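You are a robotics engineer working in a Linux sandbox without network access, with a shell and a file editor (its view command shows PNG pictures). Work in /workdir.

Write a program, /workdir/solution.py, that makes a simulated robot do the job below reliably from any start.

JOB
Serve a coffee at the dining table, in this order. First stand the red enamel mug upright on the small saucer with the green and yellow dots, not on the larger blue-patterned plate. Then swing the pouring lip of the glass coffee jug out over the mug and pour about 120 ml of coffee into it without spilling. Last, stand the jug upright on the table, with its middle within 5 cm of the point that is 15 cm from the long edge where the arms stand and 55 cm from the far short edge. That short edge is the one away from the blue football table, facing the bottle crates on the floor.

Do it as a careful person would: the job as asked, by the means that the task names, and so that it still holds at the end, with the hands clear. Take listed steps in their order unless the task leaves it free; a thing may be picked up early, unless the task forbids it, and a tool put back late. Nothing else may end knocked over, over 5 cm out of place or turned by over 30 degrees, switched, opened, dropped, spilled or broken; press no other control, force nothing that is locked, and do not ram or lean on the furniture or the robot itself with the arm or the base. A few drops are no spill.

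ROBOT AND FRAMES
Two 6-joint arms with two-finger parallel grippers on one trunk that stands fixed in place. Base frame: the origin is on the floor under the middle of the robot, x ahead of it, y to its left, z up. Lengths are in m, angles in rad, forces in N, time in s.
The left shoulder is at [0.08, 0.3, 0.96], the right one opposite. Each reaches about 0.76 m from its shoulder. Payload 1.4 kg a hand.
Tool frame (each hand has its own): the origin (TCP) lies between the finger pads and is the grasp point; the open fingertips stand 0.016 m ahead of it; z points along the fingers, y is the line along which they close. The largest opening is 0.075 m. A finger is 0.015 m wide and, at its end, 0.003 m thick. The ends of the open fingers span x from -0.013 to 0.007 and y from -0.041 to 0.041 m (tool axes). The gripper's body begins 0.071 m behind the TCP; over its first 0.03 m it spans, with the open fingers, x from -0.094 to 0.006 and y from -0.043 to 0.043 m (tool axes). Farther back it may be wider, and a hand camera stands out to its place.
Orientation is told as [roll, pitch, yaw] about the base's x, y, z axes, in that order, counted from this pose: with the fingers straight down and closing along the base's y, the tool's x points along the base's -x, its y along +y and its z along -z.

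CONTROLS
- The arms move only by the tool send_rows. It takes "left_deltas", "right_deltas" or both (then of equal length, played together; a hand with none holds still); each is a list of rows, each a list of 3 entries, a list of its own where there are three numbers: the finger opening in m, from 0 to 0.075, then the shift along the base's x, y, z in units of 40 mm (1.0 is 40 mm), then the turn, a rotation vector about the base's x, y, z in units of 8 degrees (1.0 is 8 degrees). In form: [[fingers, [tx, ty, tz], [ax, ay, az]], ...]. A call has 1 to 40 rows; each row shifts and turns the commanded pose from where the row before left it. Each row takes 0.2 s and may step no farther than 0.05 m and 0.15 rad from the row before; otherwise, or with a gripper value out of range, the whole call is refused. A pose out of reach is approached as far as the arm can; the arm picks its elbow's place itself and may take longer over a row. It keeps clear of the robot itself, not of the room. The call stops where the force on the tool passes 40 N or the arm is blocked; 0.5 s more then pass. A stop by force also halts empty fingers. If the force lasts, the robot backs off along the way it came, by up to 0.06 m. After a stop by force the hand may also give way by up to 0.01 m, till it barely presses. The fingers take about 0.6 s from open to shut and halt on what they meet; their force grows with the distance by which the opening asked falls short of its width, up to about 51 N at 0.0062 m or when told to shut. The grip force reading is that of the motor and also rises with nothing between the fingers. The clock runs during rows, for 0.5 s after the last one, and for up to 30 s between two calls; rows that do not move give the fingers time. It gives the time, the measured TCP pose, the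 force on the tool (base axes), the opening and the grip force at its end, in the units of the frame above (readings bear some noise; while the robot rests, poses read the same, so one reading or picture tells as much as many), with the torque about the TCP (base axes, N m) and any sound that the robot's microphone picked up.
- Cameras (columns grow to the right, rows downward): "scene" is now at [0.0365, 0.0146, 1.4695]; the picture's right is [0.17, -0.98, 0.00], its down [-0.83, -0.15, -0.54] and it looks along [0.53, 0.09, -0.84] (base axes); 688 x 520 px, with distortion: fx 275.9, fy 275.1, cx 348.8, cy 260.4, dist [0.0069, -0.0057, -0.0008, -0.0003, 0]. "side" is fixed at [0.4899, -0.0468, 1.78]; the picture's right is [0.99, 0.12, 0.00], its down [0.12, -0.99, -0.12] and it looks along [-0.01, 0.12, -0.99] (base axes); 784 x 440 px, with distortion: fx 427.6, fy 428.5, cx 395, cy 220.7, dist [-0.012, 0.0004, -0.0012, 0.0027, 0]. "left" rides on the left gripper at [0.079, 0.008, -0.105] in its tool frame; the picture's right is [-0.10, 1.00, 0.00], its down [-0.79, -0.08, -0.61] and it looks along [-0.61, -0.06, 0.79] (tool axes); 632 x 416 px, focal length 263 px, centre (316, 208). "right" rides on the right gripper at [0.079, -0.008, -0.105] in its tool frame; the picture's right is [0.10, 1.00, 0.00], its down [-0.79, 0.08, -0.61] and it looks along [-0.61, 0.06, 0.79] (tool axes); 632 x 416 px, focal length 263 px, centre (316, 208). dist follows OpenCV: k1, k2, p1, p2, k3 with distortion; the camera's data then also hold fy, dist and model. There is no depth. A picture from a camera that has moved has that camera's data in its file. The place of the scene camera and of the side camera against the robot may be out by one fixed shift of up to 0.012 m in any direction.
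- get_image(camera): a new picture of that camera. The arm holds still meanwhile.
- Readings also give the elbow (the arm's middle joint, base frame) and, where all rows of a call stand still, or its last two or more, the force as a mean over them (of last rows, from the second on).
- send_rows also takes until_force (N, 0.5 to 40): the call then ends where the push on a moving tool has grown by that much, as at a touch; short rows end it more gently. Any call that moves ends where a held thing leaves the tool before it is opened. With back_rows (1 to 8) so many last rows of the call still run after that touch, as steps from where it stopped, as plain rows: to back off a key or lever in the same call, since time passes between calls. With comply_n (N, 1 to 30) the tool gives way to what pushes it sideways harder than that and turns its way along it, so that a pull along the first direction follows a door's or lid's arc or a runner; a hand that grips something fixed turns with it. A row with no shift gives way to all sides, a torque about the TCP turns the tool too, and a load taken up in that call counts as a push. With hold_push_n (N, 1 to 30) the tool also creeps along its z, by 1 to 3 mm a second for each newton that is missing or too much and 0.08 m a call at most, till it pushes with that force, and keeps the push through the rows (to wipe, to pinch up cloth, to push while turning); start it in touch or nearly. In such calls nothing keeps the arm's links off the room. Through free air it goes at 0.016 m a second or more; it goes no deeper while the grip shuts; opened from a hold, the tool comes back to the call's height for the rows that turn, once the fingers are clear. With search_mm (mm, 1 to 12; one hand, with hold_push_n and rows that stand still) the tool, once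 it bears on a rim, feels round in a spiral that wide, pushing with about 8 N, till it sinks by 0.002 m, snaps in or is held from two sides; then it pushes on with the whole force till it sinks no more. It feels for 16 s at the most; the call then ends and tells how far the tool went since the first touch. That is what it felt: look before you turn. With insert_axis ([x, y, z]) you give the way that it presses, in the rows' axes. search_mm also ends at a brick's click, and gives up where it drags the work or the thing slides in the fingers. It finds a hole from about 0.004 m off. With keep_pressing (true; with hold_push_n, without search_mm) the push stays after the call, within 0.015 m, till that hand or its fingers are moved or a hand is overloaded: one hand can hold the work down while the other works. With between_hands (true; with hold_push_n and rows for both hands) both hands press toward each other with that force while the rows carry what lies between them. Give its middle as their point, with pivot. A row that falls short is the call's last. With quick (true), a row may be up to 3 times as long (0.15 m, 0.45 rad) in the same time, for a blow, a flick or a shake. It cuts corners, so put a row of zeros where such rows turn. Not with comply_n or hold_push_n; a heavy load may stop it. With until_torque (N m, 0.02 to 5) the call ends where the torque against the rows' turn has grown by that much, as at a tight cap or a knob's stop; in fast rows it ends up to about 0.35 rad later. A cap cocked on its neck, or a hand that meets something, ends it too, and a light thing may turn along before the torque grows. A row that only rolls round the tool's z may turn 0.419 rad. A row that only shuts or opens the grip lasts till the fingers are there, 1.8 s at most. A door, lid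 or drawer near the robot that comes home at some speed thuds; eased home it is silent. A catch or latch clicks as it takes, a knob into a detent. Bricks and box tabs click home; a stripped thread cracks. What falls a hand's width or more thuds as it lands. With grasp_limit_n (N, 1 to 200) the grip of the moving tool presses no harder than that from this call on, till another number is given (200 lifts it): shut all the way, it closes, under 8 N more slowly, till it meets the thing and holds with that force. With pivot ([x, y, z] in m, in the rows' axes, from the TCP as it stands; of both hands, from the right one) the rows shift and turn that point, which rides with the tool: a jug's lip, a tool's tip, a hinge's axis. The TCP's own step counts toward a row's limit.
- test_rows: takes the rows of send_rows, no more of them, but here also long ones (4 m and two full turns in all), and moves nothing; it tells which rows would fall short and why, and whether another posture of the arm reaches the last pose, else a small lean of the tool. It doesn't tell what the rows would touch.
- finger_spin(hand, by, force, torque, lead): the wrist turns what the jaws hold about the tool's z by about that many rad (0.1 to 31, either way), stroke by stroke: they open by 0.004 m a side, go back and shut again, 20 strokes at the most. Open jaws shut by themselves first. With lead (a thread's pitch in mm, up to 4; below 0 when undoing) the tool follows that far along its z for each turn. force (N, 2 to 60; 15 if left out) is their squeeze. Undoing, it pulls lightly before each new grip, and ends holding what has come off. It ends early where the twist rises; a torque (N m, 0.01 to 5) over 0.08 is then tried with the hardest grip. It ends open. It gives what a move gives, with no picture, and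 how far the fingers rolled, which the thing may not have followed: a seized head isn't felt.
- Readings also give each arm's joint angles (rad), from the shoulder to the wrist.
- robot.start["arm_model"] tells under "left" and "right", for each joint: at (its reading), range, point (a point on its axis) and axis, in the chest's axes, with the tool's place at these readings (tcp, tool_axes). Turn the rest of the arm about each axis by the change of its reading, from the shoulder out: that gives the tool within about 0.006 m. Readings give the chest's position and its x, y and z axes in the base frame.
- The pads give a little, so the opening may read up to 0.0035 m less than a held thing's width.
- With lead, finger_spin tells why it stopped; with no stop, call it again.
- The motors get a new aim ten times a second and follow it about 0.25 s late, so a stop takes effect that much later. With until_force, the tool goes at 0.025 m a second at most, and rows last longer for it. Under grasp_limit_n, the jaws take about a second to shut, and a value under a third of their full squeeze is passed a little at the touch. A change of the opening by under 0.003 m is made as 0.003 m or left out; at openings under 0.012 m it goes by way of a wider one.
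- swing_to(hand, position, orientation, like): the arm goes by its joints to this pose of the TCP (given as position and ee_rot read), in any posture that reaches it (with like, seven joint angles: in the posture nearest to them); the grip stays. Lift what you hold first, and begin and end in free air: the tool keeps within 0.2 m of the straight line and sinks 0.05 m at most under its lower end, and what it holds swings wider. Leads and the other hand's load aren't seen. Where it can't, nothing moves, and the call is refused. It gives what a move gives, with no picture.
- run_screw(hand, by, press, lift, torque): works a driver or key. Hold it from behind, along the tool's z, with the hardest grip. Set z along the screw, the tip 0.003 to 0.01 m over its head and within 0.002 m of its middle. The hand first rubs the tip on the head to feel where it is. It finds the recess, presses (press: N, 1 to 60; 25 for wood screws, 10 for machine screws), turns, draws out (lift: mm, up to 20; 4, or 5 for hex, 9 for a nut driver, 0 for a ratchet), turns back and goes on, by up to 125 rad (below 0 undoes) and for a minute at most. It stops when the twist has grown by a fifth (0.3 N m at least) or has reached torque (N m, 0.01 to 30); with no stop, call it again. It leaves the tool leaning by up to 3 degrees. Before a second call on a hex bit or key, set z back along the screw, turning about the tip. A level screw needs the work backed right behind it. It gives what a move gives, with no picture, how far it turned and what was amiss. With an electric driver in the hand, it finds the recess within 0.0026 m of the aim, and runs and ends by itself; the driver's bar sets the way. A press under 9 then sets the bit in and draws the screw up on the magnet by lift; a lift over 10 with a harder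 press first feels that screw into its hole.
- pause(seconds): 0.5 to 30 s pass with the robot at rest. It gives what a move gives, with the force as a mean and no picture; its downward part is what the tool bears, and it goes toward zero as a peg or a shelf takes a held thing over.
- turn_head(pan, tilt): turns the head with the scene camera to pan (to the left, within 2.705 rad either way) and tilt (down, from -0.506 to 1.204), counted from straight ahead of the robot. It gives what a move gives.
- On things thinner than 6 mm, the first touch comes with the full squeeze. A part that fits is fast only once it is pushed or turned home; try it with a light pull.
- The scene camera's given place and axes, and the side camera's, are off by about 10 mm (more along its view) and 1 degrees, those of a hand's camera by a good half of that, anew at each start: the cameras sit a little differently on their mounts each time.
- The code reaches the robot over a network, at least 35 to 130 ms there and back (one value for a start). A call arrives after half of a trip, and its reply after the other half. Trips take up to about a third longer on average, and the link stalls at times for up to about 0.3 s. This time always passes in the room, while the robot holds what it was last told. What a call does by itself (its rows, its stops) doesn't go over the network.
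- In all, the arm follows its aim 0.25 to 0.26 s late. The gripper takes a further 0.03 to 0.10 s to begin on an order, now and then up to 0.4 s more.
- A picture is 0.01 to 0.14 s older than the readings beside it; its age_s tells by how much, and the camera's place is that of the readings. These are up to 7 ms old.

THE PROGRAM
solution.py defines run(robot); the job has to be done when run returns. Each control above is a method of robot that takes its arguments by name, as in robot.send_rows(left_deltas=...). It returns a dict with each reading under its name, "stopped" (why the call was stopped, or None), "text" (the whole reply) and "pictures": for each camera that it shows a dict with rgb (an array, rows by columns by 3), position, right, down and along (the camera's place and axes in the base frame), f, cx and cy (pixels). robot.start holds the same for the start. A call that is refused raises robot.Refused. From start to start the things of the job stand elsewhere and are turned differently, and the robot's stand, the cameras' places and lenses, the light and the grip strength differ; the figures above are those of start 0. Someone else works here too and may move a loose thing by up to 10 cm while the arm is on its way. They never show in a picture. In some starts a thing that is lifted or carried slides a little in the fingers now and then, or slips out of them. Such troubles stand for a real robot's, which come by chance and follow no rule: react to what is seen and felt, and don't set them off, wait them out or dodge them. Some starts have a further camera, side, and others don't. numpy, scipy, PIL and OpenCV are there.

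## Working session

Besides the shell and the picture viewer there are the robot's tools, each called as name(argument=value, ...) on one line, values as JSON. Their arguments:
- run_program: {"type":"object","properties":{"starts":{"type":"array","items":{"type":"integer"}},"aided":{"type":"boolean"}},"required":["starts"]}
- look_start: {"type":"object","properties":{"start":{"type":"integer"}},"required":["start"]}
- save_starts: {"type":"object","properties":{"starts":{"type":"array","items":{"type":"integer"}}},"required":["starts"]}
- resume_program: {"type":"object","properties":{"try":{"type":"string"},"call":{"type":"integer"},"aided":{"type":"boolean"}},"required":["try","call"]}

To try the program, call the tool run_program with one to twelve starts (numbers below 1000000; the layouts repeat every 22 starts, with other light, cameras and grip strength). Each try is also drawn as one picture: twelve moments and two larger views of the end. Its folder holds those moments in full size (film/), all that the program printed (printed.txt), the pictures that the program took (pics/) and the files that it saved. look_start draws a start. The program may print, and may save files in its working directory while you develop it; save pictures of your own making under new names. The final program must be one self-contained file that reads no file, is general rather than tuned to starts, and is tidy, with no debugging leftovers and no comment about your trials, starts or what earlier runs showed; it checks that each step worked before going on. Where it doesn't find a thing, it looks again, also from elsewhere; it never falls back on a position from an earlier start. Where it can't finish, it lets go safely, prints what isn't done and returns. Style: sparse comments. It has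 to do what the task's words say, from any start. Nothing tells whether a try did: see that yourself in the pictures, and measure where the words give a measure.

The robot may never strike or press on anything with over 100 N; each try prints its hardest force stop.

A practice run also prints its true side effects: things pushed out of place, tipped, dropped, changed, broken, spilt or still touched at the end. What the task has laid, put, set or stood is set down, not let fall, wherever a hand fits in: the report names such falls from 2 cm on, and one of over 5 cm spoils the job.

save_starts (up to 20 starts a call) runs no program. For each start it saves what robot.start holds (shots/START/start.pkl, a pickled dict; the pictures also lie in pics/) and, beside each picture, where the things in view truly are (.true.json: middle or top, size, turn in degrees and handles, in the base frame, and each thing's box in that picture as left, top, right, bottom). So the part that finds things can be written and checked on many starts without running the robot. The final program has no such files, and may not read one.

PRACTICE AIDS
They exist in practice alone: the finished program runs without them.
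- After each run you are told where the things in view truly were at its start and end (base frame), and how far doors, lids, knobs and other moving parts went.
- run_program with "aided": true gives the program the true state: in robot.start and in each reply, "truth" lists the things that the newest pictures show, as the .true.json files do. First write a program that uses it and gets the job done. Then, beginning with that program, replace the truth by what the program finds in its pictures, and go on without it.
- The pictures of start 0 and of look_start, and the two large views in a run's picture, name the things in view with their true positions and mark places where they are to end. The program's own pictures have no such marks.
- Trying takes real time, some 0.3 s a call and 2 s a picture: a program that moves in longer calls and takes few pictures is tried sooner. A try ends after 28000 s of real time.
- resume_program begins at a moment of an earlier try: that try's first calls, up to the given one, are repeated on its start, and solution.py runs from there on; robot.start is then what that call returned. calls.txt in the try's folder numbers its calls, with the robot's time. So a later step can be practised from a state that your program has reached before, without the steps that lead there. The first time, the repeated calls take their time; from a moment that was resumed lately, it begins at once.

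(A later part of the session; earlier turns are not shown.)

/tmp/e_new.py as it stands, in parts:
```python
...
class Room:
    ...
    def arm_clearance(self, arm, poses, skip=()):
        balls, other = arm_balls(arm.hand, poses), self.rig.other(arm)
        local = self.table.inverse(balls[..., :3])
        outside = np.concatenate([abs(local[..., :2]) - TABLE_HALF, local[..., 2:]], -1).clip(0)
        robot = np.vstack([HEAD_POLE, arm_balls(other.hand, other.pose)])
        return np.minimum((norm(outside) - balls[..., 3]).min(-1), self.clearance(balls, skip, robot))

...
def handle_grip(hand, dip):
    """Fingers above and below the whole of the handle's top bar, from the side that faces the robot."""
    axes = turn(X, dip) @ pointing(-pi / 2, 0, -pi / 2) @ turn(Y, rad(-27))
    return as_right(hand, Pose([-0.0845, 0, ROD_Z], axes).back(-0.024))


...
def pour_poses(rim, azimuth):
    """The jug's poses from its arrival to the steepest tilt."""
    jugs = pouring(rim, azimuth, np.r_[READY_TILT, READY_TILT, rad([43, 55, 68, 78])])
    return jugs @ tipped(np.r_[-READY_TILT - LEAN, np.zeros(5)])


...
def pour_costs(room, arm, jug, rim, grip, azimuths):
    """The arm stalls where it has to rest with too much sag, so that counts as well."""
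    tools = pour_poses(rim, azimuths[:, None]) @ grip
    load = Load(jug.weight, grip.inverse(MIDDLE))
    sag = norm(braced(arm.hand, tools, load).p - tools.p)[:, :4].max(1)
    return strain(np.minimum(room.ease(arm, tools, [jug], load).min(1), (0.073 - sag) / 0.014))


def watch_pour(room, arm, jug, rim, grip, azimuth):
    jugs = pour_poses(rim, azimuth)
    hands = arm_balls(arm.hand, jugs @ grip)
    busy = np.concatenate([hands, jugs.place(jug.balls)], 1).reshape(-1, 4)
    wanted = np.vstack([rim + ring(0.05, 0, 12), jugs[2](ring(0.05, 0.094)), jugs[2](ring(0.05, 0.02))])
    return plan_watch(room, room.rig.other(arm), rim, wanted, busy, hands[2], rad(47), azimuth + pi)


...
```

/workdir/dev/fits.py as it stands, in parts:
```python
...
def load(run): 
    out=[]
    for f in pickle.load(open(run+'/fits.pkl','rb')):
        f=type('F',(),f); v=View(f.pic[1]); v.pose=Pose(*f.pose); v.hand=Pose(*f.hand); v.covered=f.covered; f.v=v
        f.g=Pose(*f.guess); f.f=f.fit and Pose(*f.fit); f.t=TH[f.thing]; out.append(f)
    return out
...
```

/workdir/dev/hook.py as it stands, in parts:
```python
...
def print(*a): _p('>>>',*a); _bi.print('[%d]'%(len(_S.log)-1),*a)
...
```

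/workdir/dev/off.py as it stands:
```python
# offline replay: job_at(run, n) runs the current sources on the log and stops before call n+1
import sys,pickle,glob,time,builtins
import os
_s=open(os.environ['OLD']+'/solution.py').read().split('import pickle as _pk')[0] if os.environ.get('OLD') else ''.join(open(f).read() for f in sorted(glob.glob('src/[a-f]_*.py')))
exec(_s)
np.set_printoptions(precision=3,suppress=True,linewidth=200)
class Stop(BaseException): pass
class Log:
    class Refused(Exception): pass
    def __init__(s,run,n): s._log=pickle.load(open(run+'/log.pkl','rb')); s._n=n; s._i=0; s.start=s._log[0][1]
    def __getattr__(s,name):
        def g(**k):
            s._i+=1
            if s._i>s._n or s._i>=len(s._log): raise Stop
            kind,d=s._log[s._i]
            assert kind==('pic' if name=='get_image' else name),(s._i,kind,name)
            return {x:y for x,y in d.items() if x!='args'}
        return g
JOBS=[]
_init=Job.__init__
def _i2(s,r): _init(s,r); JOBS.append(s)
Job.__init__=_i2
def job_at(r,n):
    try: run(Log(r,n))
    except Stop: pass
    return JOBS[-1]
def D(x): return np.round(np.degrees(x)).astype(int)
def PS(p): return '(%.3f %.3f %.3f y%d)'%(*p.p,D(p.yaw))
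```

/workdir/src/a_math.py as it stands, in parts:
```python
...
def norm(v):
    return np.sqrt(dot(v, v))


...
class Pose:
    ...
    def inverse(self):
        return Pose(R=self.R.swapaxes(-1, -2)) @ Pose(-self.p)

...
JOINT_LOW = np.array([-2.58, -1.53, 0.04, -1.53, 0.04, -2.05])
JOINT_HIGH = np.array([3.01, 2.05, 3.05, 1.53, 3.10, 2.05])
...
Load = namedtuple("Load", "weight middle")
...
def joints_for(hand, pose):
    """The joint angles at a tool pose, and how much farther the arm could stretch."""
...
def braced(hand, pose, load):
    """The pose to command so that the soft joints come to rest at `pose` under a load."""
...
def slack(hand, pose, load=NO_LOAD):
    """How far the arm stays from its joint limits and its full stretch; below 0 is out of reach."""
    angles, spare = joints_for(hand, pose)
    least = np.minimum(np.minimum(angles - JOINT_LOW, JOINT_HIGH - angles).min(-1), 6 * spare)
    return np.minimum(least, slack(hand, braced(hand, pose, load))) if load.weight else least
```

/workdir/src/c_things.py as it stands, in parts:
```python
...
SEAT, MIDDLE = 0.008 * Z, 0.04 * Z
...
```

```bash
cd /workdir && grep -v "  see\|  ml" runs/060_start36/trace.txt | cut -c1-200; echo; grep -v "  see\|  ml" runs/060_start39/trace.txt | tail -22 | cut -c1-200; grep -i "fall\|fell\|drop" runs/060_start36/printed.txt | head; ls runs/060_start36
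```

```text
[5 4s] mount left q0.91
[10 9s] mount right q0.88
[12 11s] table (0.908 0.058 0.760 y0 t0) q0.39
[13 11s] survey mug(0.655 0.313 0.760 y-27 t0) saucer(0.548 0.082 0.760 y0 t0) jug(0.707 -0.127 0.760 y3 t0) goal [ 0.64  -0.114] depth 43.2
[13 11s] shift mug left cost 0.1 dip 50 head -25 -> (0.548 0.082 0.768 y-12 t0) True
[27 31s] took mug left w 0.0052 off [4 2 0] [-3.  2. -0.] offset [-11  -3   0]
[28 35s] !! [('stopp', 'stopped in row 17 (left hand): the held thing left the tool; the commanded pose is now the measured one')]
[28 35s] >>> the left arm stopped: stopped in row 17 (left hand): the held thing left the tool; the commanded pose is now the measured one
[32 43s] survey mug(0.604 0.216 0.760 y-9 t0) saucer(0.548 0.082 0.760 y0 t0) jug(0.707 -0.127 0.760 y3 t0) goal [ 0.64  -0.114] depth 43.2
[32 43s] shift mug left cost 0.0 dip 50 head -67 -> (0.548 0.082 0.768 y-9 t0) True
[46 63s] took mug left w 0.007 off [ 5 -3 -1] [1. 0. 0.] offset [-12  -2  -3]
[47 68s] carried left w 0.0065 err [ 1  1 -3] [-0.  0. -0.] gap 14 F [5.7, -1.2, -1.8]
[60 95s] survey mug(0.551 0.079 0.768 y-3 t0) saucer(0.547 0.082 0.760 y-3 t0) jug(0.707 -0.127 0.760 y3 t0) goal [ 0.64  -0.114] depth 43.2
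[60 95s] plan right cost 2.9 az 60 dip 0
[60 95s] shift jug right cost 8.6 dip 33 head 2 -> (0.707 -0.127 0.760 y50 t0) True
[76 118s] took jug right w 0.0099 off [ 7 -6  4] [-1. -1.  1.] offset [-10   1   1]
[77 122s] !! [('stopp', 'stopped in row 13 (right hand): the held thing left the tool; the commanded pose is now the measured one')]
[77 122s] >>> the right arm stopped: stopped in row 13 (right hand): the held thing left the tool; the commanded pose is now the measured one
[81 130s] survey mug(0.551 0.079 0.768 y-3 t0) saucer(0.547 0.082 0.760 y-3 t0) jug(0.720 -0.104 0.760 y6 t0) goal [ 0.64  -0.114] depth 43.3
[81 130s] plan right cost 2.9 az 60 dip 0
[81 130s] shift jug right cost 11.5 dip 33 head 7 -> (0.673 -0.105 0.760 y41 t0) False
[94 149s] took jug right w 0.0083 off [4 5 6] [ 0. -0. -2.] offset [-8 -6  5]
[97 159s] carried right w 0.0359 err [ 0  2 -9] [-0.  1. -0.] gap 9 F [6.5, 1.6, -1.7]
[99 164s] survey mug(0.551 0.079 0.768 y-3 t0) saucer(0.547 0.082 0.760 y-3 t0) jug(0.675 -0.108 0.760 y42 t0) goal [ 0.64  -0.114] depth 43.9
[99 164s] plan right cost 2.9 az 60 dip 0
[115 187s] took jug right w 0.0148 off [5 3 0] [-1.  0.  0.] offset [-8 -8  8]
[115 187s] >>> the jug cannot be carried with this grip
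[119 198s] survey mug(0.551 0.079 0.768 y-3 t0) saucer(0.547 0.082 0.760 y-3 t0) jug(0.679 -0.110 0.760 y45 t0) goal [ 0.64  -0.114] depth 43.8
[119 198s] plan right cost 3.8 az 60 dip 0
[131 218s] took jug right w 0.0151 off [ 6  2 -2] [-1. -1. -1.] offset [-13  -8   9]
[131 218s] >>> the jug cannot be carried with this grip
[135 229s] survey mug(0.551 0.079 0.768 y-3 t0) saucer(0.547 0.082 0.760 y-3 t0) jug(0.681 -0.112 0.760 y45 t0) goal [ 0.64  -0.114] depth 43.5
[135 229s] plan right cost 5.1 az 60 dip 0
[135 229s] shift jug right cost 5.5 dip 41 head 26 -> (0.658 -0.048 0.760 y73 t0) False
[147 248s] took jug right w 0.0091 off [ 5 -6  1] [-0. -0. -0.] offset [-16  -2   2]
[148 251s] !! [('stopp', 'stopped in row 13 (right hand): the held thing left the tool; the commanded pose is now the measured one')]
[148 251s] >>> the right arm stopped: stopped in row 13 (right hand): the held thing left the tool; the commanded pose is now the measured one
[152 259s] survey mug(0.551 0.079 0.768 y-3 t0) saucer(0.547 0.082 0.760 y-3 t0) jug(0.654 -0.091 0.760 y60 t0) goal [ 0.64  -0.114] depth 43.4
[152 259s] plan right cost 5.1 az 60 dip 0
[152 259s] shift jug right cost 5.5 dip 41 head 41 -> (0.655 -0.059 0.760 y76 t0) False
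[167 279s] took jug right w 0.0099 off [ 6 -8 -2] [-0. -0. -1.] offset [-19  -2   2]
[170 290s] carried right w 0.0364 err [ 3  3 -6] [-0. -0. -0.] gap 7 F [6.1, 1.6, -1.1]
[172 294s] survey mug(0.551 0.079 0.768 y-3 t0) saucer(0.547 0.082 0.760 y-3 t0) jug(0.659 -0.037 0.760 y87 t0) goal [ 0.64  -0.114] depth 43.0
[172 294s] plan right cost 5.1 az 60 dip 0
[172 294s] shift jug right cost 5.7 dip 41 head 28 -> (0.659 -0.037 0.760 y120 t0) True
[186 314s] took jug right w 0.007 off [ 0 -6  2] [-1. -0.  0.] offset [-16   1   2]
[189 324s] carried right w 0.0361 err [ 0  2 -8] [-0.  0. -0.] gap 8 F [7.3, 1.7, 0.9]
[191 328s] survey mug(0.551 0.079 0.768 y-6 t0) saucer(0.547 0.082 0.760 y-3 t0) jug(0.659 -0.017 0.760 y126 t0) goal [ 0.64  -0.114] depth 43.2
[191 328s] plan right cost 5.1 az 60 dip 0
[206 350s] took jug right w 0.0153 off [5 3 0] [-1.  1. -1.] offset [-14  -8   7]
[207 357s] carried right w 0.0151 err [ 1  0 14] [ 2. -1.  0.] gap 42 F [-2.5, -3.4, -3.0]
[210 366s]   lip q0.49 [  1 -18 119] tilt 26.6 guess 24.0 true [  1 -12 121] tilt 28
[212 371s]   lip q0.62 [-7 -7 85] tilt 43.3 guess 43.7 true [-5 -3 86] tilt 45
[214 372s]   lip q0.65 [-7 -6 70] tilt 44.5 guess 45.1 true [-4 -3 70] tilt 47
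[214 372s] dose 75 had 0.0 onset 57.8 rest 46.5 felt 42.9 seen 44.5 true 47 w 0.0151 gap 36
[216 378s]   lip q0.65 [-6  2 67] tilt 44.4 guess 45.0 true [-4  2 64] tilt 48
[218 380s]   lip q0.63 [ -5 -13  57] tilt 49.3 guess 49.0 true [ -3 -10  57] tilt 52
[220 381s]   lip q0.64 [ -2 -10  62] tilt 50.5 guess 49.0 true [-1 -7 63] tilt 52
[220 381s] dose 43.0 had 77.8 onset 64.0 rest 52.0 felt 47.7 seen 50.5 true 52 w 0.0151 gap 37
[227 408s] carried right w 0.0359 err [ 0  1 -8] [-0.  1. -0.] gap 8 F [4.3, 0.0, -3.9]
[229 414s] survey mug(0.551 0.079 0.768 y-3 t0) saucer(0.547 0.082 0.760 y-3 t0) jug(0.630 -0.097 0.760 y132 t0) goal [ 0.64  -0.114] depth 30.6
[229 414s] >>> END cpu 55 ml [0, 78] 116

[42 61s] shift jug right cost 5.1 dip 48 head 30 -> (0.599 -0.173 0.760 y110 t0) True
[56 80s] took jug right w 0.0073 off [ 0 -2  0] [-0. -0. -3.] offset [-4 11  5]
[59 92s] !! [('right', 'row 6 (row 6: joint 4 at its end (1 is at the shoulder); short by 0.013 m and 0.0 rad)')]
[59 92s] carried right w 0.036 err [0 0 0] [0. 0. 0.] gap 0 F [-0.6, -1.9, -0.5]
[61 96s] survey mug(0.537 -0.055 0.768 y-159 t0) saucer(0.524 -0.047 0.760 y0 t0) jug(0.613 -0.191 0.760 y111 t0) goal [ 0.588 -0.391] depth 42.6
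[61 96s] plan right cost 2.7 az 54 dip 7
[76 119s] took jug right w 0.015 off [ 0  3 -1] [ 0. -3. -1.] offset [-8 17  8]
[77 126s] carried right w 0.0147 err [-19 -10  17] [-3. -4. -3.] gap 45 F [-3.1, -2.9, -3.5]
[80 135s]   lip q0.61 [-20 -18 108] tilt 30.7 guess 26.1 true [-14 -12 112] tilt 33
[82 139s]   lip q0.63 [-4 -7 79] tilt 45.6 guess 46.1 true [-2 -4 81] tilt 48
[84 140s]   lip q0.68 [-3 -3 76] tilt 44.4 guess 45.3 true [ 0 -2 76] tilt 48
[86 141s]   lip q0.68 [-5 -4 67] tilt 43.8 guess 44.5 true [-2 -3 67] tilt 48
[86 141s] dose 75 had 0.0 onset 58.2 rest 46.2 felt 41.4 seen 43.8 true 48 w 0.0147 gap 37
[88 146s]   lip q0.65 [-5  1 64] tilt 43.1 guess 44.3 true [-3  0 62] tilt 48
[90 148s]   lip q0.67 [-7 -8 57] tilt 49.1 guess 49.0 true [-8 -9 54] tilt 54
[90 148s] dose 23.0 had 97.9 onset 64.4 rest 52.4 felt 47.9 seen 49.1 true 54 w 0.0147 gap 43
[92 152s]   lip q0.64 [-2 -8 62] tilt 49.0 guess 49.2 true [-2 -9 61] tilt 54
[97 171s] !! [('right', 'row 24 (row 24: joint 4 at its end (1 is at the shoulder); short by 0.017 m and 0.017 rad)')]
[97 171s] >>> the right arm fell short with its load
[101 181s] carried right w 0.0362 err [  0   2 -19] [0. 2. 0.] gap 19 F [3.3, -0.3, -2.2]
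[103 187s] survey mug(0.536 -0.055 0.768 y-159 t0) saucer(0.524 -0.047 0.760 y0 t0) jug(0.586 -0.380 0.760 y93 t0) goal [ 0.588 -0.391] depth 31.0
[103 187s] >>> END cpu 22 ml [0, 98] 115
calls.txt
data.pkl
film
film.png
log.pkl
pics
printed.txt
solution.py
trace.txt
```

```bash
cd /workdir && grep -v "  see\|  ml" runs/055_start34/trace.txt | cut -c1-200 | head -24; cat dev/t_job.py; cat dev/layouts.json | head -c 1500
```

```text
[5 4s] mount left q0.92
[10 9s] mount right q0.90
[11 9s] table (0.862 -0.156 0.760 y-1 t0) q0.37
[12 9s] survey mug(0.616 0.347 0.760 y-111 t0) saucer(0.568 0.057 0.760 y0 t0) jug(0.730 -0.208 0.760 y-3 t0) goal [ 0.59  -0.323] depth 40.5
[12 9s] shift mug left cost 0.4 dip 50 head 37 -> (0.568 0.057 0.768 y-171 t0) True
[14 16s] >>> the mug is not where it was expected
[17 23s] survey mug(0.584 0.435 0.760 y-117 t0) saucer(0.566 0.056 0.760 y0 t0) jug(0.730 -0.208 0.760 y-3 t0) goal [ 0.59  -0.323] depth 40.5
[17 23s] shift mug left cost 0.4 dip 50 head 1 -> (0.566 0.056 0.768 y-177 t0) True
[32 41s] took mug left w 0.0063 off [0 4 2] [-1.  1.  0.] offset [-27  14  13]
[33 49s] carried left w 0.0062 err [1 1 7] [-0. -1.  1.] gap 6 F [-5.6, 1.4, -2.1]
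[51 78s] survey mug(0.578 0.055 0.768 y-174 t0) saucer(0.572 0.058 0.760 y0 t0) jug(0.730 -0.209 0.760 y-3 t0) goal [ 0.59  -0.323] depth 40.5
[51 78s] plan left cost 7.1 az -54 dip 7
[51 78s] shift jug right cost 17.6 dip 33 head 8 -> (0.731 -0.145 0.760 y-20 t0) False
[67 100s] took jug right w 0.0095 off [3 9 4] [ 0. -0. -1.] offset [-11  -5  -6]
[70 109s] carried right w 0.0362 err [ 0 -2 -7] [-0.  1.  0.] gap 8 F [6.2, 1.3, -0.3]
[72 114s] survey mug(0.579 0.055 0.768 y-174 t0) saucer(0.572 0.058 0.760 y0 t0) jug(0.761 -0.155 0.760 y-27 t0) goal [ 0.59  -0.323] depth 40.8
[72 114s] plan left cost 7.1 az -54 dip 7
[72 114s] >>> no hand can move the jug by its rim
[73 114s] survey mug(0.579 0.055 0.768 y-174 t0) saucer(0.573 0.058 0.760 y0 t0) jug(0.761 -0.155 0.760 y-27 t0) goal [ 0.59  -0.323] depth 41.1
[73 114s] plan left cost 7.1 az -54 dip 7
[73 114s] >>> no hand can move the jug by its rim
[74 114s] survey mug(0.579 0.055 0.768 y-174 t0) saucer(0.573 0.058 0.760 y0 t0) jug(0.761 -0.155 0.760 y-27 t0) goal [ 0.59  -0.323] depth 40.9
[74 114s] plan left cost 7.1 az -54 dip 7
[74 114s] >>> no hand can move the jug by its rim
exec(open('dev/t_plan.py').read().split("if __name__")[0]); exec(open('src/f_job.py').read())
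LAY=json.load(open('dev/layouts.json'))
def D(x): return int(round(np.degrees(x)))
def PS(p): return '(%.2f %.2f %d)'%(*p.p[:2],D(p.yaw))
for r in sorted(glob.glob('runs/006_*'))+['runs/005_start0']:
    if len(sys.argv)>1 and r.split('start')[1] not in sys.argv[1:]: continue
    rig,room,things,v=setup(r); job=Job(Fake(rig.state)); job.rig=rig; job.room=room; job.table=room.table; job.things=job.mug,job.saucer,job.jug=things; job.strokes=0
    print('==',r[14:],'mug',PS(job.mug.pose),'sau',PS(job.saucer.pose),'jug',PS(job.jug.pose))
    def shift(thing,s,onto=False):
        print('  shift',thing.name,s.arm.hand,'cost %.1f'%s.cost,'dip',D(np.arcsin(-s.grip.up[2])),'head',D(heading((thing.pose@s.grip).up)),'->',PS(s.route[-1]),s.whole,'%.1fs'%(time.time()-t0)); thing.pose=s.route[-1]
    job.shift=shift
    class Done(Exception): pass
    def take(arm,thing,grip,*a): return grip
    def carry(arm,thing,held,route,land):
        print('  carry',arm.hand,'from',PS(route[0]),'%.2f'%(route[0].p[2]-.76),'to',PS(route[-1]),'slack %.2f'%min(slack(arm.hand,p@held) for p in route),'%.1fs'%(time.time()-t0)); job.landed=route[-1]; arm.load=NO_LOAD if land else Load(8.2,held.inverse(MIDDLE))
    def pour(plan,held,ready):
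        rim=job.mug.pose(MUG_TOP*Z); w,c=watch_pour(room,plan.arm,job.jug,rim,plan.grip,plan.azimuth); cam=w(rig.other(plan.arm).mount.p)-rim
        print('  pour',plan.arm.hand,'cost %.1f'%plan.cost,'az',D(plan.azimuth),'dip',D(np.arcsin(-plan.grip.up[2])),'watch %.1f'%c,'at',D(heading(cam)),'el',D(np.arcsin(cam[2]/norm(cam))),'d %.2f'%norm(cam)); job.served=True; plan.arm.aim=ready@held
    job.take=take; job.carry=carry; job.pour=pour; job.in_hand=lambda a,h:h; job.travel=lambda *a:0; Arm.width=0.015; job.let_go=lambda a:0
    for a in rig.arms: a.gripped=1; a.move=lambda *x,**k:0
    try:
      for w in (job.place_mug,job.serve,job.place_jug):
        for _ in range(7):
            t0=time.time()
            job.landed=None; done=w()
            if job.landed: job.jug.pose=job.landed
            if done: break
    except Trouble as e: print('  TROUBLE',e)
{"0": {"enamel mug": {"name": "enamel mug", "centre": [0.479, 0.267, 0.799], "size": [0.115, 0.078, 0.078], "yaw": -42.0, "tilt": 0, "foot_top_z": [0.76, 0.838], "box": [257, 148, 359, 269]}, "painted saucer": {"name": "painted saucer", "centre": [0.509, 0.034, 0.772], "size": [0.16, 0.152, 0.024], "yaw": -30.0, "tilt": 0, "foot_top_z": [0.76, 0.784], "box": [29, 180, 181, 280]}, "coffee jug": {"name": "coffee jug", "centre": [0.663, -0.167, 0.812], "size": [0.118, 0.173, 0.105], "yaw": -56.0, "tilt": 0, "foot_top_z": [0.76, 0.865], "box": [0, 289, 114, 385]}, "dining table": {"name": "dining table", "top": [0.813, 0.177, 0.76], "size": [0.76, 1.36], "yaw": 45.0}}, "1": {"enamel mug": {"name": "enamel mug", "centre": [0.534, 0.272, 0.799], "size": [0.115, 0.078, 0.078], "yaw": 64.0, "tilt": 0, "foot_top_z": [0.76, 0.838], "box": [246, 203, 350, 305]}, "painted saucer": {"name": "painted saucer", "centre": [0.551, 0.085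, 0.772], "size": [0.16, 0.152, 0.024], "yaw": -96.0, "tilt": 0, "foot_top_z": [0.76, 0.784], "box": [89, 219, 191, 293]}, "coffee jug": {"name": "coffee jug", "centre": [0.558, -0.121, 0.812], "size": [0.118, 0.173, 0.105], "yaw": -1.0, "tilt": 0, "foot_top_z": [0.76, 0.865], "box": [0, 244, 92, 363]}, "dining table": {"name": "dining table", "top": [0.9, -0.05, 0.76], "size": [0.76, 1.36], "yaw": 0.0}}, "2": {"enamel mug": {"name": "enamel mug", "centre": [0.516, 0.253, 0.799], "size": [0.115, 0.078, 0.078], "yaw": -177.0, "tilt": 0, "foot_top_z": [0.76, 0.838
```

View /workdir/runs/055_start34/film.png

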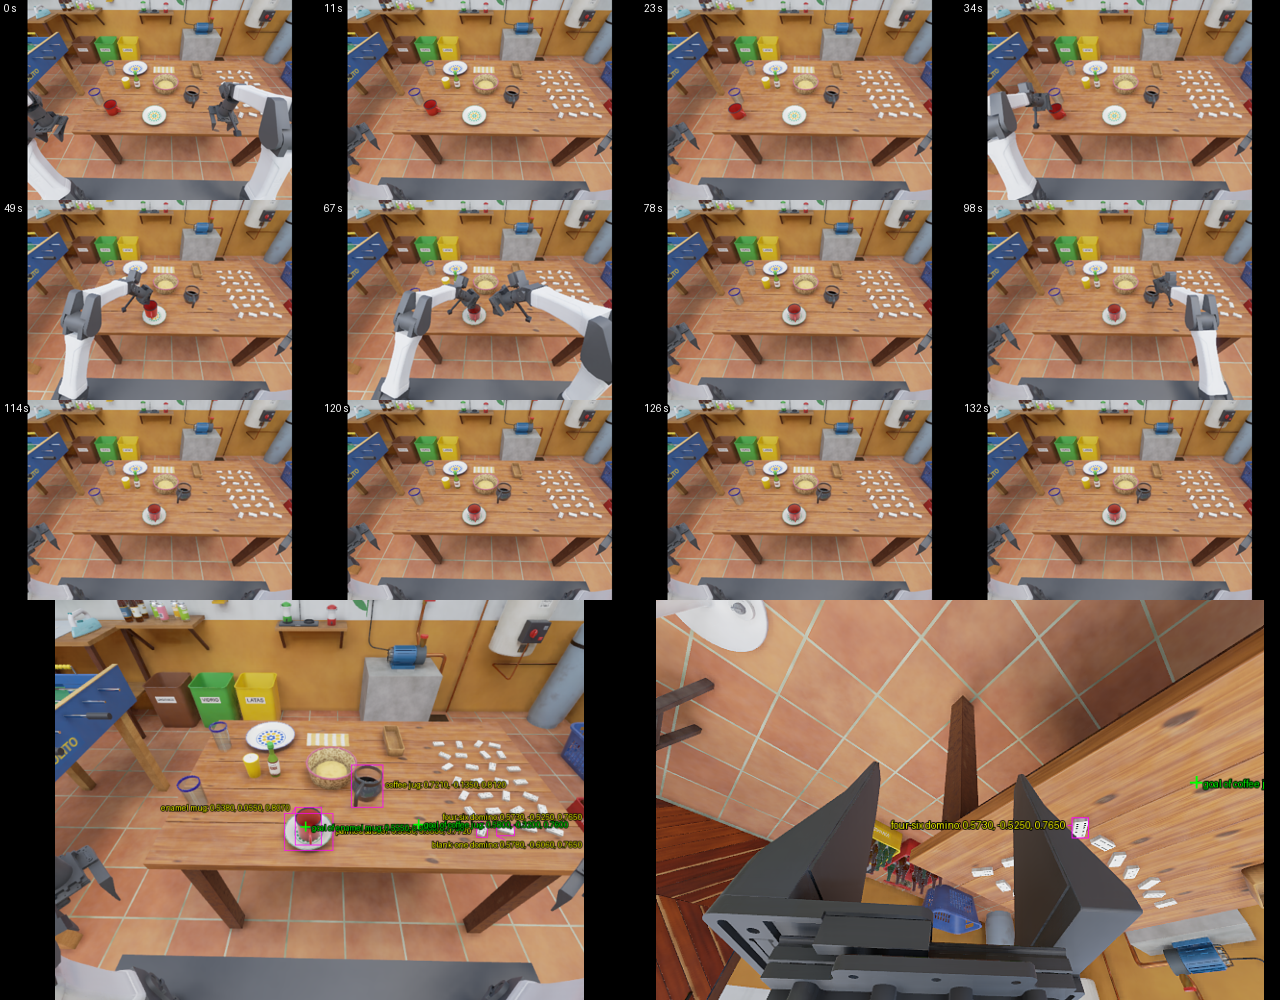

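```bash
cd /workdir && cat > /tmp/t.py <<'EOF'
exec(open('dev/off.py').read())
L=pickle.load(open('runs/055_start34/log.pkl','rb'))
for i in range(52,73):
    k,d=L[i]; t=[t for t in d.get('truth',[]) if t['name']=='coffee jug']
    print(i,k,d.get('right_position'),d.get('right_width'),t and (t[0]['centre'],t[0]['yaw'],t[0]['tilt']),len(d['args'].get('right_deltas',[])))
A=[]
_pp=plan_pour
def plan_pour(*a): A[:]=a; raise Stop
j=job_at('runs/055_start34',52); room,jug,rim=A
arm=j.rig.arms[1]; az=rad(np.arange(30,110,6)); print(D(az))
for dip in rad([0,8,16]):
    grip=handle_grip('right',dip); tools=pour_poses(rim,az[:,None])@grip; load=Load(jug.weight,grip.inverse(MIDDLE))
    print('dip',D(dip),pour_costs(room,arm,jug,rim,grip,az).round(1))
    print('  slack',slack('right',tools,load).min(1).round(2)); print('  clear',room.arm_clearance(arm,tools,[jug]).min(1).round(3)); print('  sag',norm(braced('right',tools,load).p-tools.p)[:,:4].max(1).round(3))
    print('  watch',np.round([watch_pour(room,arm,jug,rim,grip,a)[1] for a in az],1))
EOF
OLD=runs/055_start34 python3 /tmp/t.py
```

```text
52 send_rows [0.6788, -0.2622, 0.9117] 0.04 ([0.689, -0.202, 0.812], -91.0, 0) 18
53 pic None None ([0.689, -0.202, 0.812], -91.0, 0) 0
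54 send_rows [0.7069, -0.2495, 0.8801] 0.04 ([0.689, -0.202, 0.812], -91.0, 0) 8
55 send_rows [0.7054, -0.2497, 0.8783] 0.04 ([0.689, -0.202, 0.812], -91.0, 0) 2
56 send_rows [0.7052, -0.2498, 0.8783] 0.04 ([0.689, -0.202, 0.812], -91.0, 0) 2
57 pic None None ([0.689, -0.202, 0.812], -91.0, 0) 0
58 send_rows [0.7194, -0.2493, 0.8567] 0.04 ([0.689, -0.202, 0.812], -91.0, 0) 5
59 send_rows [0.7227, -0.2499, 0.8546] 0.04 ([0.689, -0.202, 0.812], -91.0, 0) 2
60 send_rows [0.7227, -0.2503, 0.8548] 0.04 ([0.689, -0.202, 0.812], -91.0, 0) 2
61 pic None None ([0.689, -0.202, 0.812], -91.0, 0) 0
62 send_rows [0.7379, -0.254, 0.8499] 0.04 ([0.689, -0.202, 0.812], -91.0, 0) 3
63 send_rows [0.7393, -0.2535, 0.8491] 0.04 ([0.689, -0.202, 0.812], -91.0, 0) 2
64 send_rows [0.7402, -0.2534, 0.8487] 0.04 ([0.689, -0.202, 0.812], -91.0, 0) 2
65 pic None None ([0.689, -0.202, 0.812], -91.0, 0) 0
66 send_rows [0.7388, -0.2488, 0.8463] 0.0095 ([0.685, -0.209, 0.813], -85.0, 0) 4
67 pic None None ([0.685, -0.209, 0.813], -85.0, 0) 0
68 send_rows [0.728, -0.1903, 0.8608] 0.0062 ([0.708, -0.132, 0.817], -112.0, 16) 22
69 send_rows [0.7312, -0.19, 0.8624] 0.0362 ([0.722, -0.135, 0.812], -117.0, 0) 4
70 send_rows [0.6646, -0.1828, 0.8983] 0.0362 ([0.721, -0.135, 0.812], -118.0, 0) 8
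71 send_rows [0.2116, -0.4725, 0.9717] 0.075 ([0.721, -0.135, 0.812], -118.0, 0) 20
72 pic None None ([0.721, -0.135, 0.812], -118.0, 0) 0
the mug is not where it was expected
[ 30  36  42  48  54  60  66  72  78  84  90  96 102 108]
dip 0 [122.  122.  122.  109.2   8.7   7.7 102.5 122.  122.  122.  122.  122.  122.  122. ]
  slack [-0.71 -0.55 -0.37 -0.17  0.    0.01 -0.16 -0.3  -0.42 -0.51 -0.6  -0.68 -0.74 -0.81]
  clear [0.09 0.09 0.09 0.09 0.09 0.09 0.09 0.09 0.09 0.09 0.09 0.09 0.09 0.09]
  sag [0.047 0.047 0.048 0.05  0.056 0.063 0.07  0.077 0.082 0.087 0.089 0.091 0.092 0.092]
  watch [3.9 2.9 2.9 3.2 3.2 1.9 1.5 1.1 1.1 1.1 1.  0.9 0.9 0.9]
dip 8 [122.  122.  122.  122.  122.   70.3  61.6  84.  122.  122.  122.  122.  122.  122. ]
  slack [-0.87 -0.74 -0.58 -0.41 -0.23 -0.06  0.08 -0.1  -0.25 -0.37 -0.47 -0.56 -0.64 -0.72]
  clear [0.09 0.09 0.09 0.09 0.09 0.09 0.09 0.09 0.09 0.09 0.09 0.09 0.09 0.09]
  sag [0.045 0.046 0.047 0.053 0.06  0.067 0.074 0.081 0.086 0.09  0.092 0.092 0.092 0.092]
  watch [5.3 3.9 3.1 3.2 3.3 3.3 2.2 1.9 1.3 1.1 1.1 1.  0.9 0.9]
dip 16 [122.  122.  122.  122.  122.  122.   91.2 104.  122.  122.  122.  122.  122.  122. ]
  slack [-1.01 -0.89 -0.77 -0.62 -0.47 -0.3  -0.13  0.01 -0.04 -0.19 -0.32 -0.43 -0.53 -0.61]
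  clear [0.09 0.09 0.09 0.09 0.09 0.09 0.09 0.09 0.09 0.09 0.09 0.09 0.09 0.09]
  sag [0.045 0.046 0.051 0.057 0.064 0.071 0.078 0.084 0.089 0.092 0.094 0.093 0.091 0.091]
  watch [8.  6.  4.5 3.7 3.3 3.3 3.3 2.9 2.2 1.7 1.2 1.3 1.1 1. ]
```

```bash
cd /workdir && cat >> /tmp/t.py <<'EOF'
grip=handle_grip('right',0); load=Load(jug.weight,grip.inverse(MIDDLE))
for a in (48,57,66):
    tools=pour_poses(rim,rad(a))@grip
    for P in (tools,braced('right',tools,load)):
        q,sp=joints_for('right',P); print(a); print(np.c_[np.minimum(q-JOINT_LOW,JOINT_HIGH-q),6*sp].round(2))
EOF
OLD=runs/055_start34 python3 /tmp/t.py | tail -42
```

```text
48
[[ 2.17  1.3   1.2   0.26  0.43  0.48  0.95]
 [ 2.17  1.46  1.34  1.23  0.43  0.48  0.8 ]
 [ 2.17  1.34  1.43  1.4   0.43  0.48  0.57]
 [ 2.17  1.22  1.15  1.03  0.43  0.48  0.34]
 [ 2.17  0.95  0.6   0.51  0.43  0.47  0.06]
 [ 2.17  0.76  0.2   0.13  0.43  0.47 -0.17]]
48
[[ 2.17  1.36  1.23  0.14  0.45  0.51  0.91]
 [ 2.17  1.51  1.38  1.14  0.39  0.48  0.76]
 [ 2.17  1.39  1.4   1.46  0.37  0.47  0.54]
 [ 2.17  1.27  1.12  1.07  0.36  0.46  0.32]
 [ 2.17  1.    0.57  0.52  0.34  0.45  0.05]
 [ 2.17  0.82  0.2   0.14  0.34  0.45 -0.17]]
57
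[[2.24 1.37 1.09 0.29 0.65 0.56 1.08]
 [2.23 1.52 1.2  1.03 0.63 0.33 0.95]
 [2.22 1.42 1.38 1.35 0.6  0.24 0.76]
 [2.21 1.34 1.43 1.42 0.56 0.19 0.56]
 [2.2  1.2  1.1  1.04 0.52 0.15 0.31]
 [2.19 1.   0.67 0.67 0.49 0.13 0.09]]
57
[[2.24 1.43 1.13 0.15 0.66 0.59 1.03]
 [2.23 1.57 1.24 0.92 0.61 0.34 0.91]
 [2.22 1.48 1.41 1.26 0.55 0.23 0.72]
 [2.21 1.4  1.39 1.48 0.51 0.18 0.53]
 [2.2  1.25 1.07 1.08 0.45 0.13 0.29]
 [2.19 1.05 0.64 0.69 0.41 0.11 0.08]]
66
[[ 2.31  1.41  1.02  0.3   0.88  0.61  1.16]
 [ 2.3   1.55  1.12  0.92  0.85  0.24  1.05]
 [ 2.28  1.47  1.26  1.17  0.79  0.09  0.89]
 [ 2.26  1.41  1.42  1.4   0.73  0.    0.71]
 [ 2.24  1.31  1.34  1.36  0.66 -0.08  0.49]
 [ 2.22  1.2   1.08  1.1   0.6  -0.13  0.3 ]]
66
[[ 2.31  1.47  1.06  0.14  0.88  0.64  1.11]
 [ 2.3   1.61  1.16  0.79  0.84  0.25  1.  ]
 [ 2.28  1.53  1.3   1.06  0.76  0.08  0.84]
 [ 2.26  1.47  1.46  1.32  0.69 -0.01  0.68]
 [ 2.24  1.37  1.31  1.43  0.6  -0.1   0.46]
 [ 2.22  1.25  1.05  1.15  0.53 -0.16  0.27]]
```

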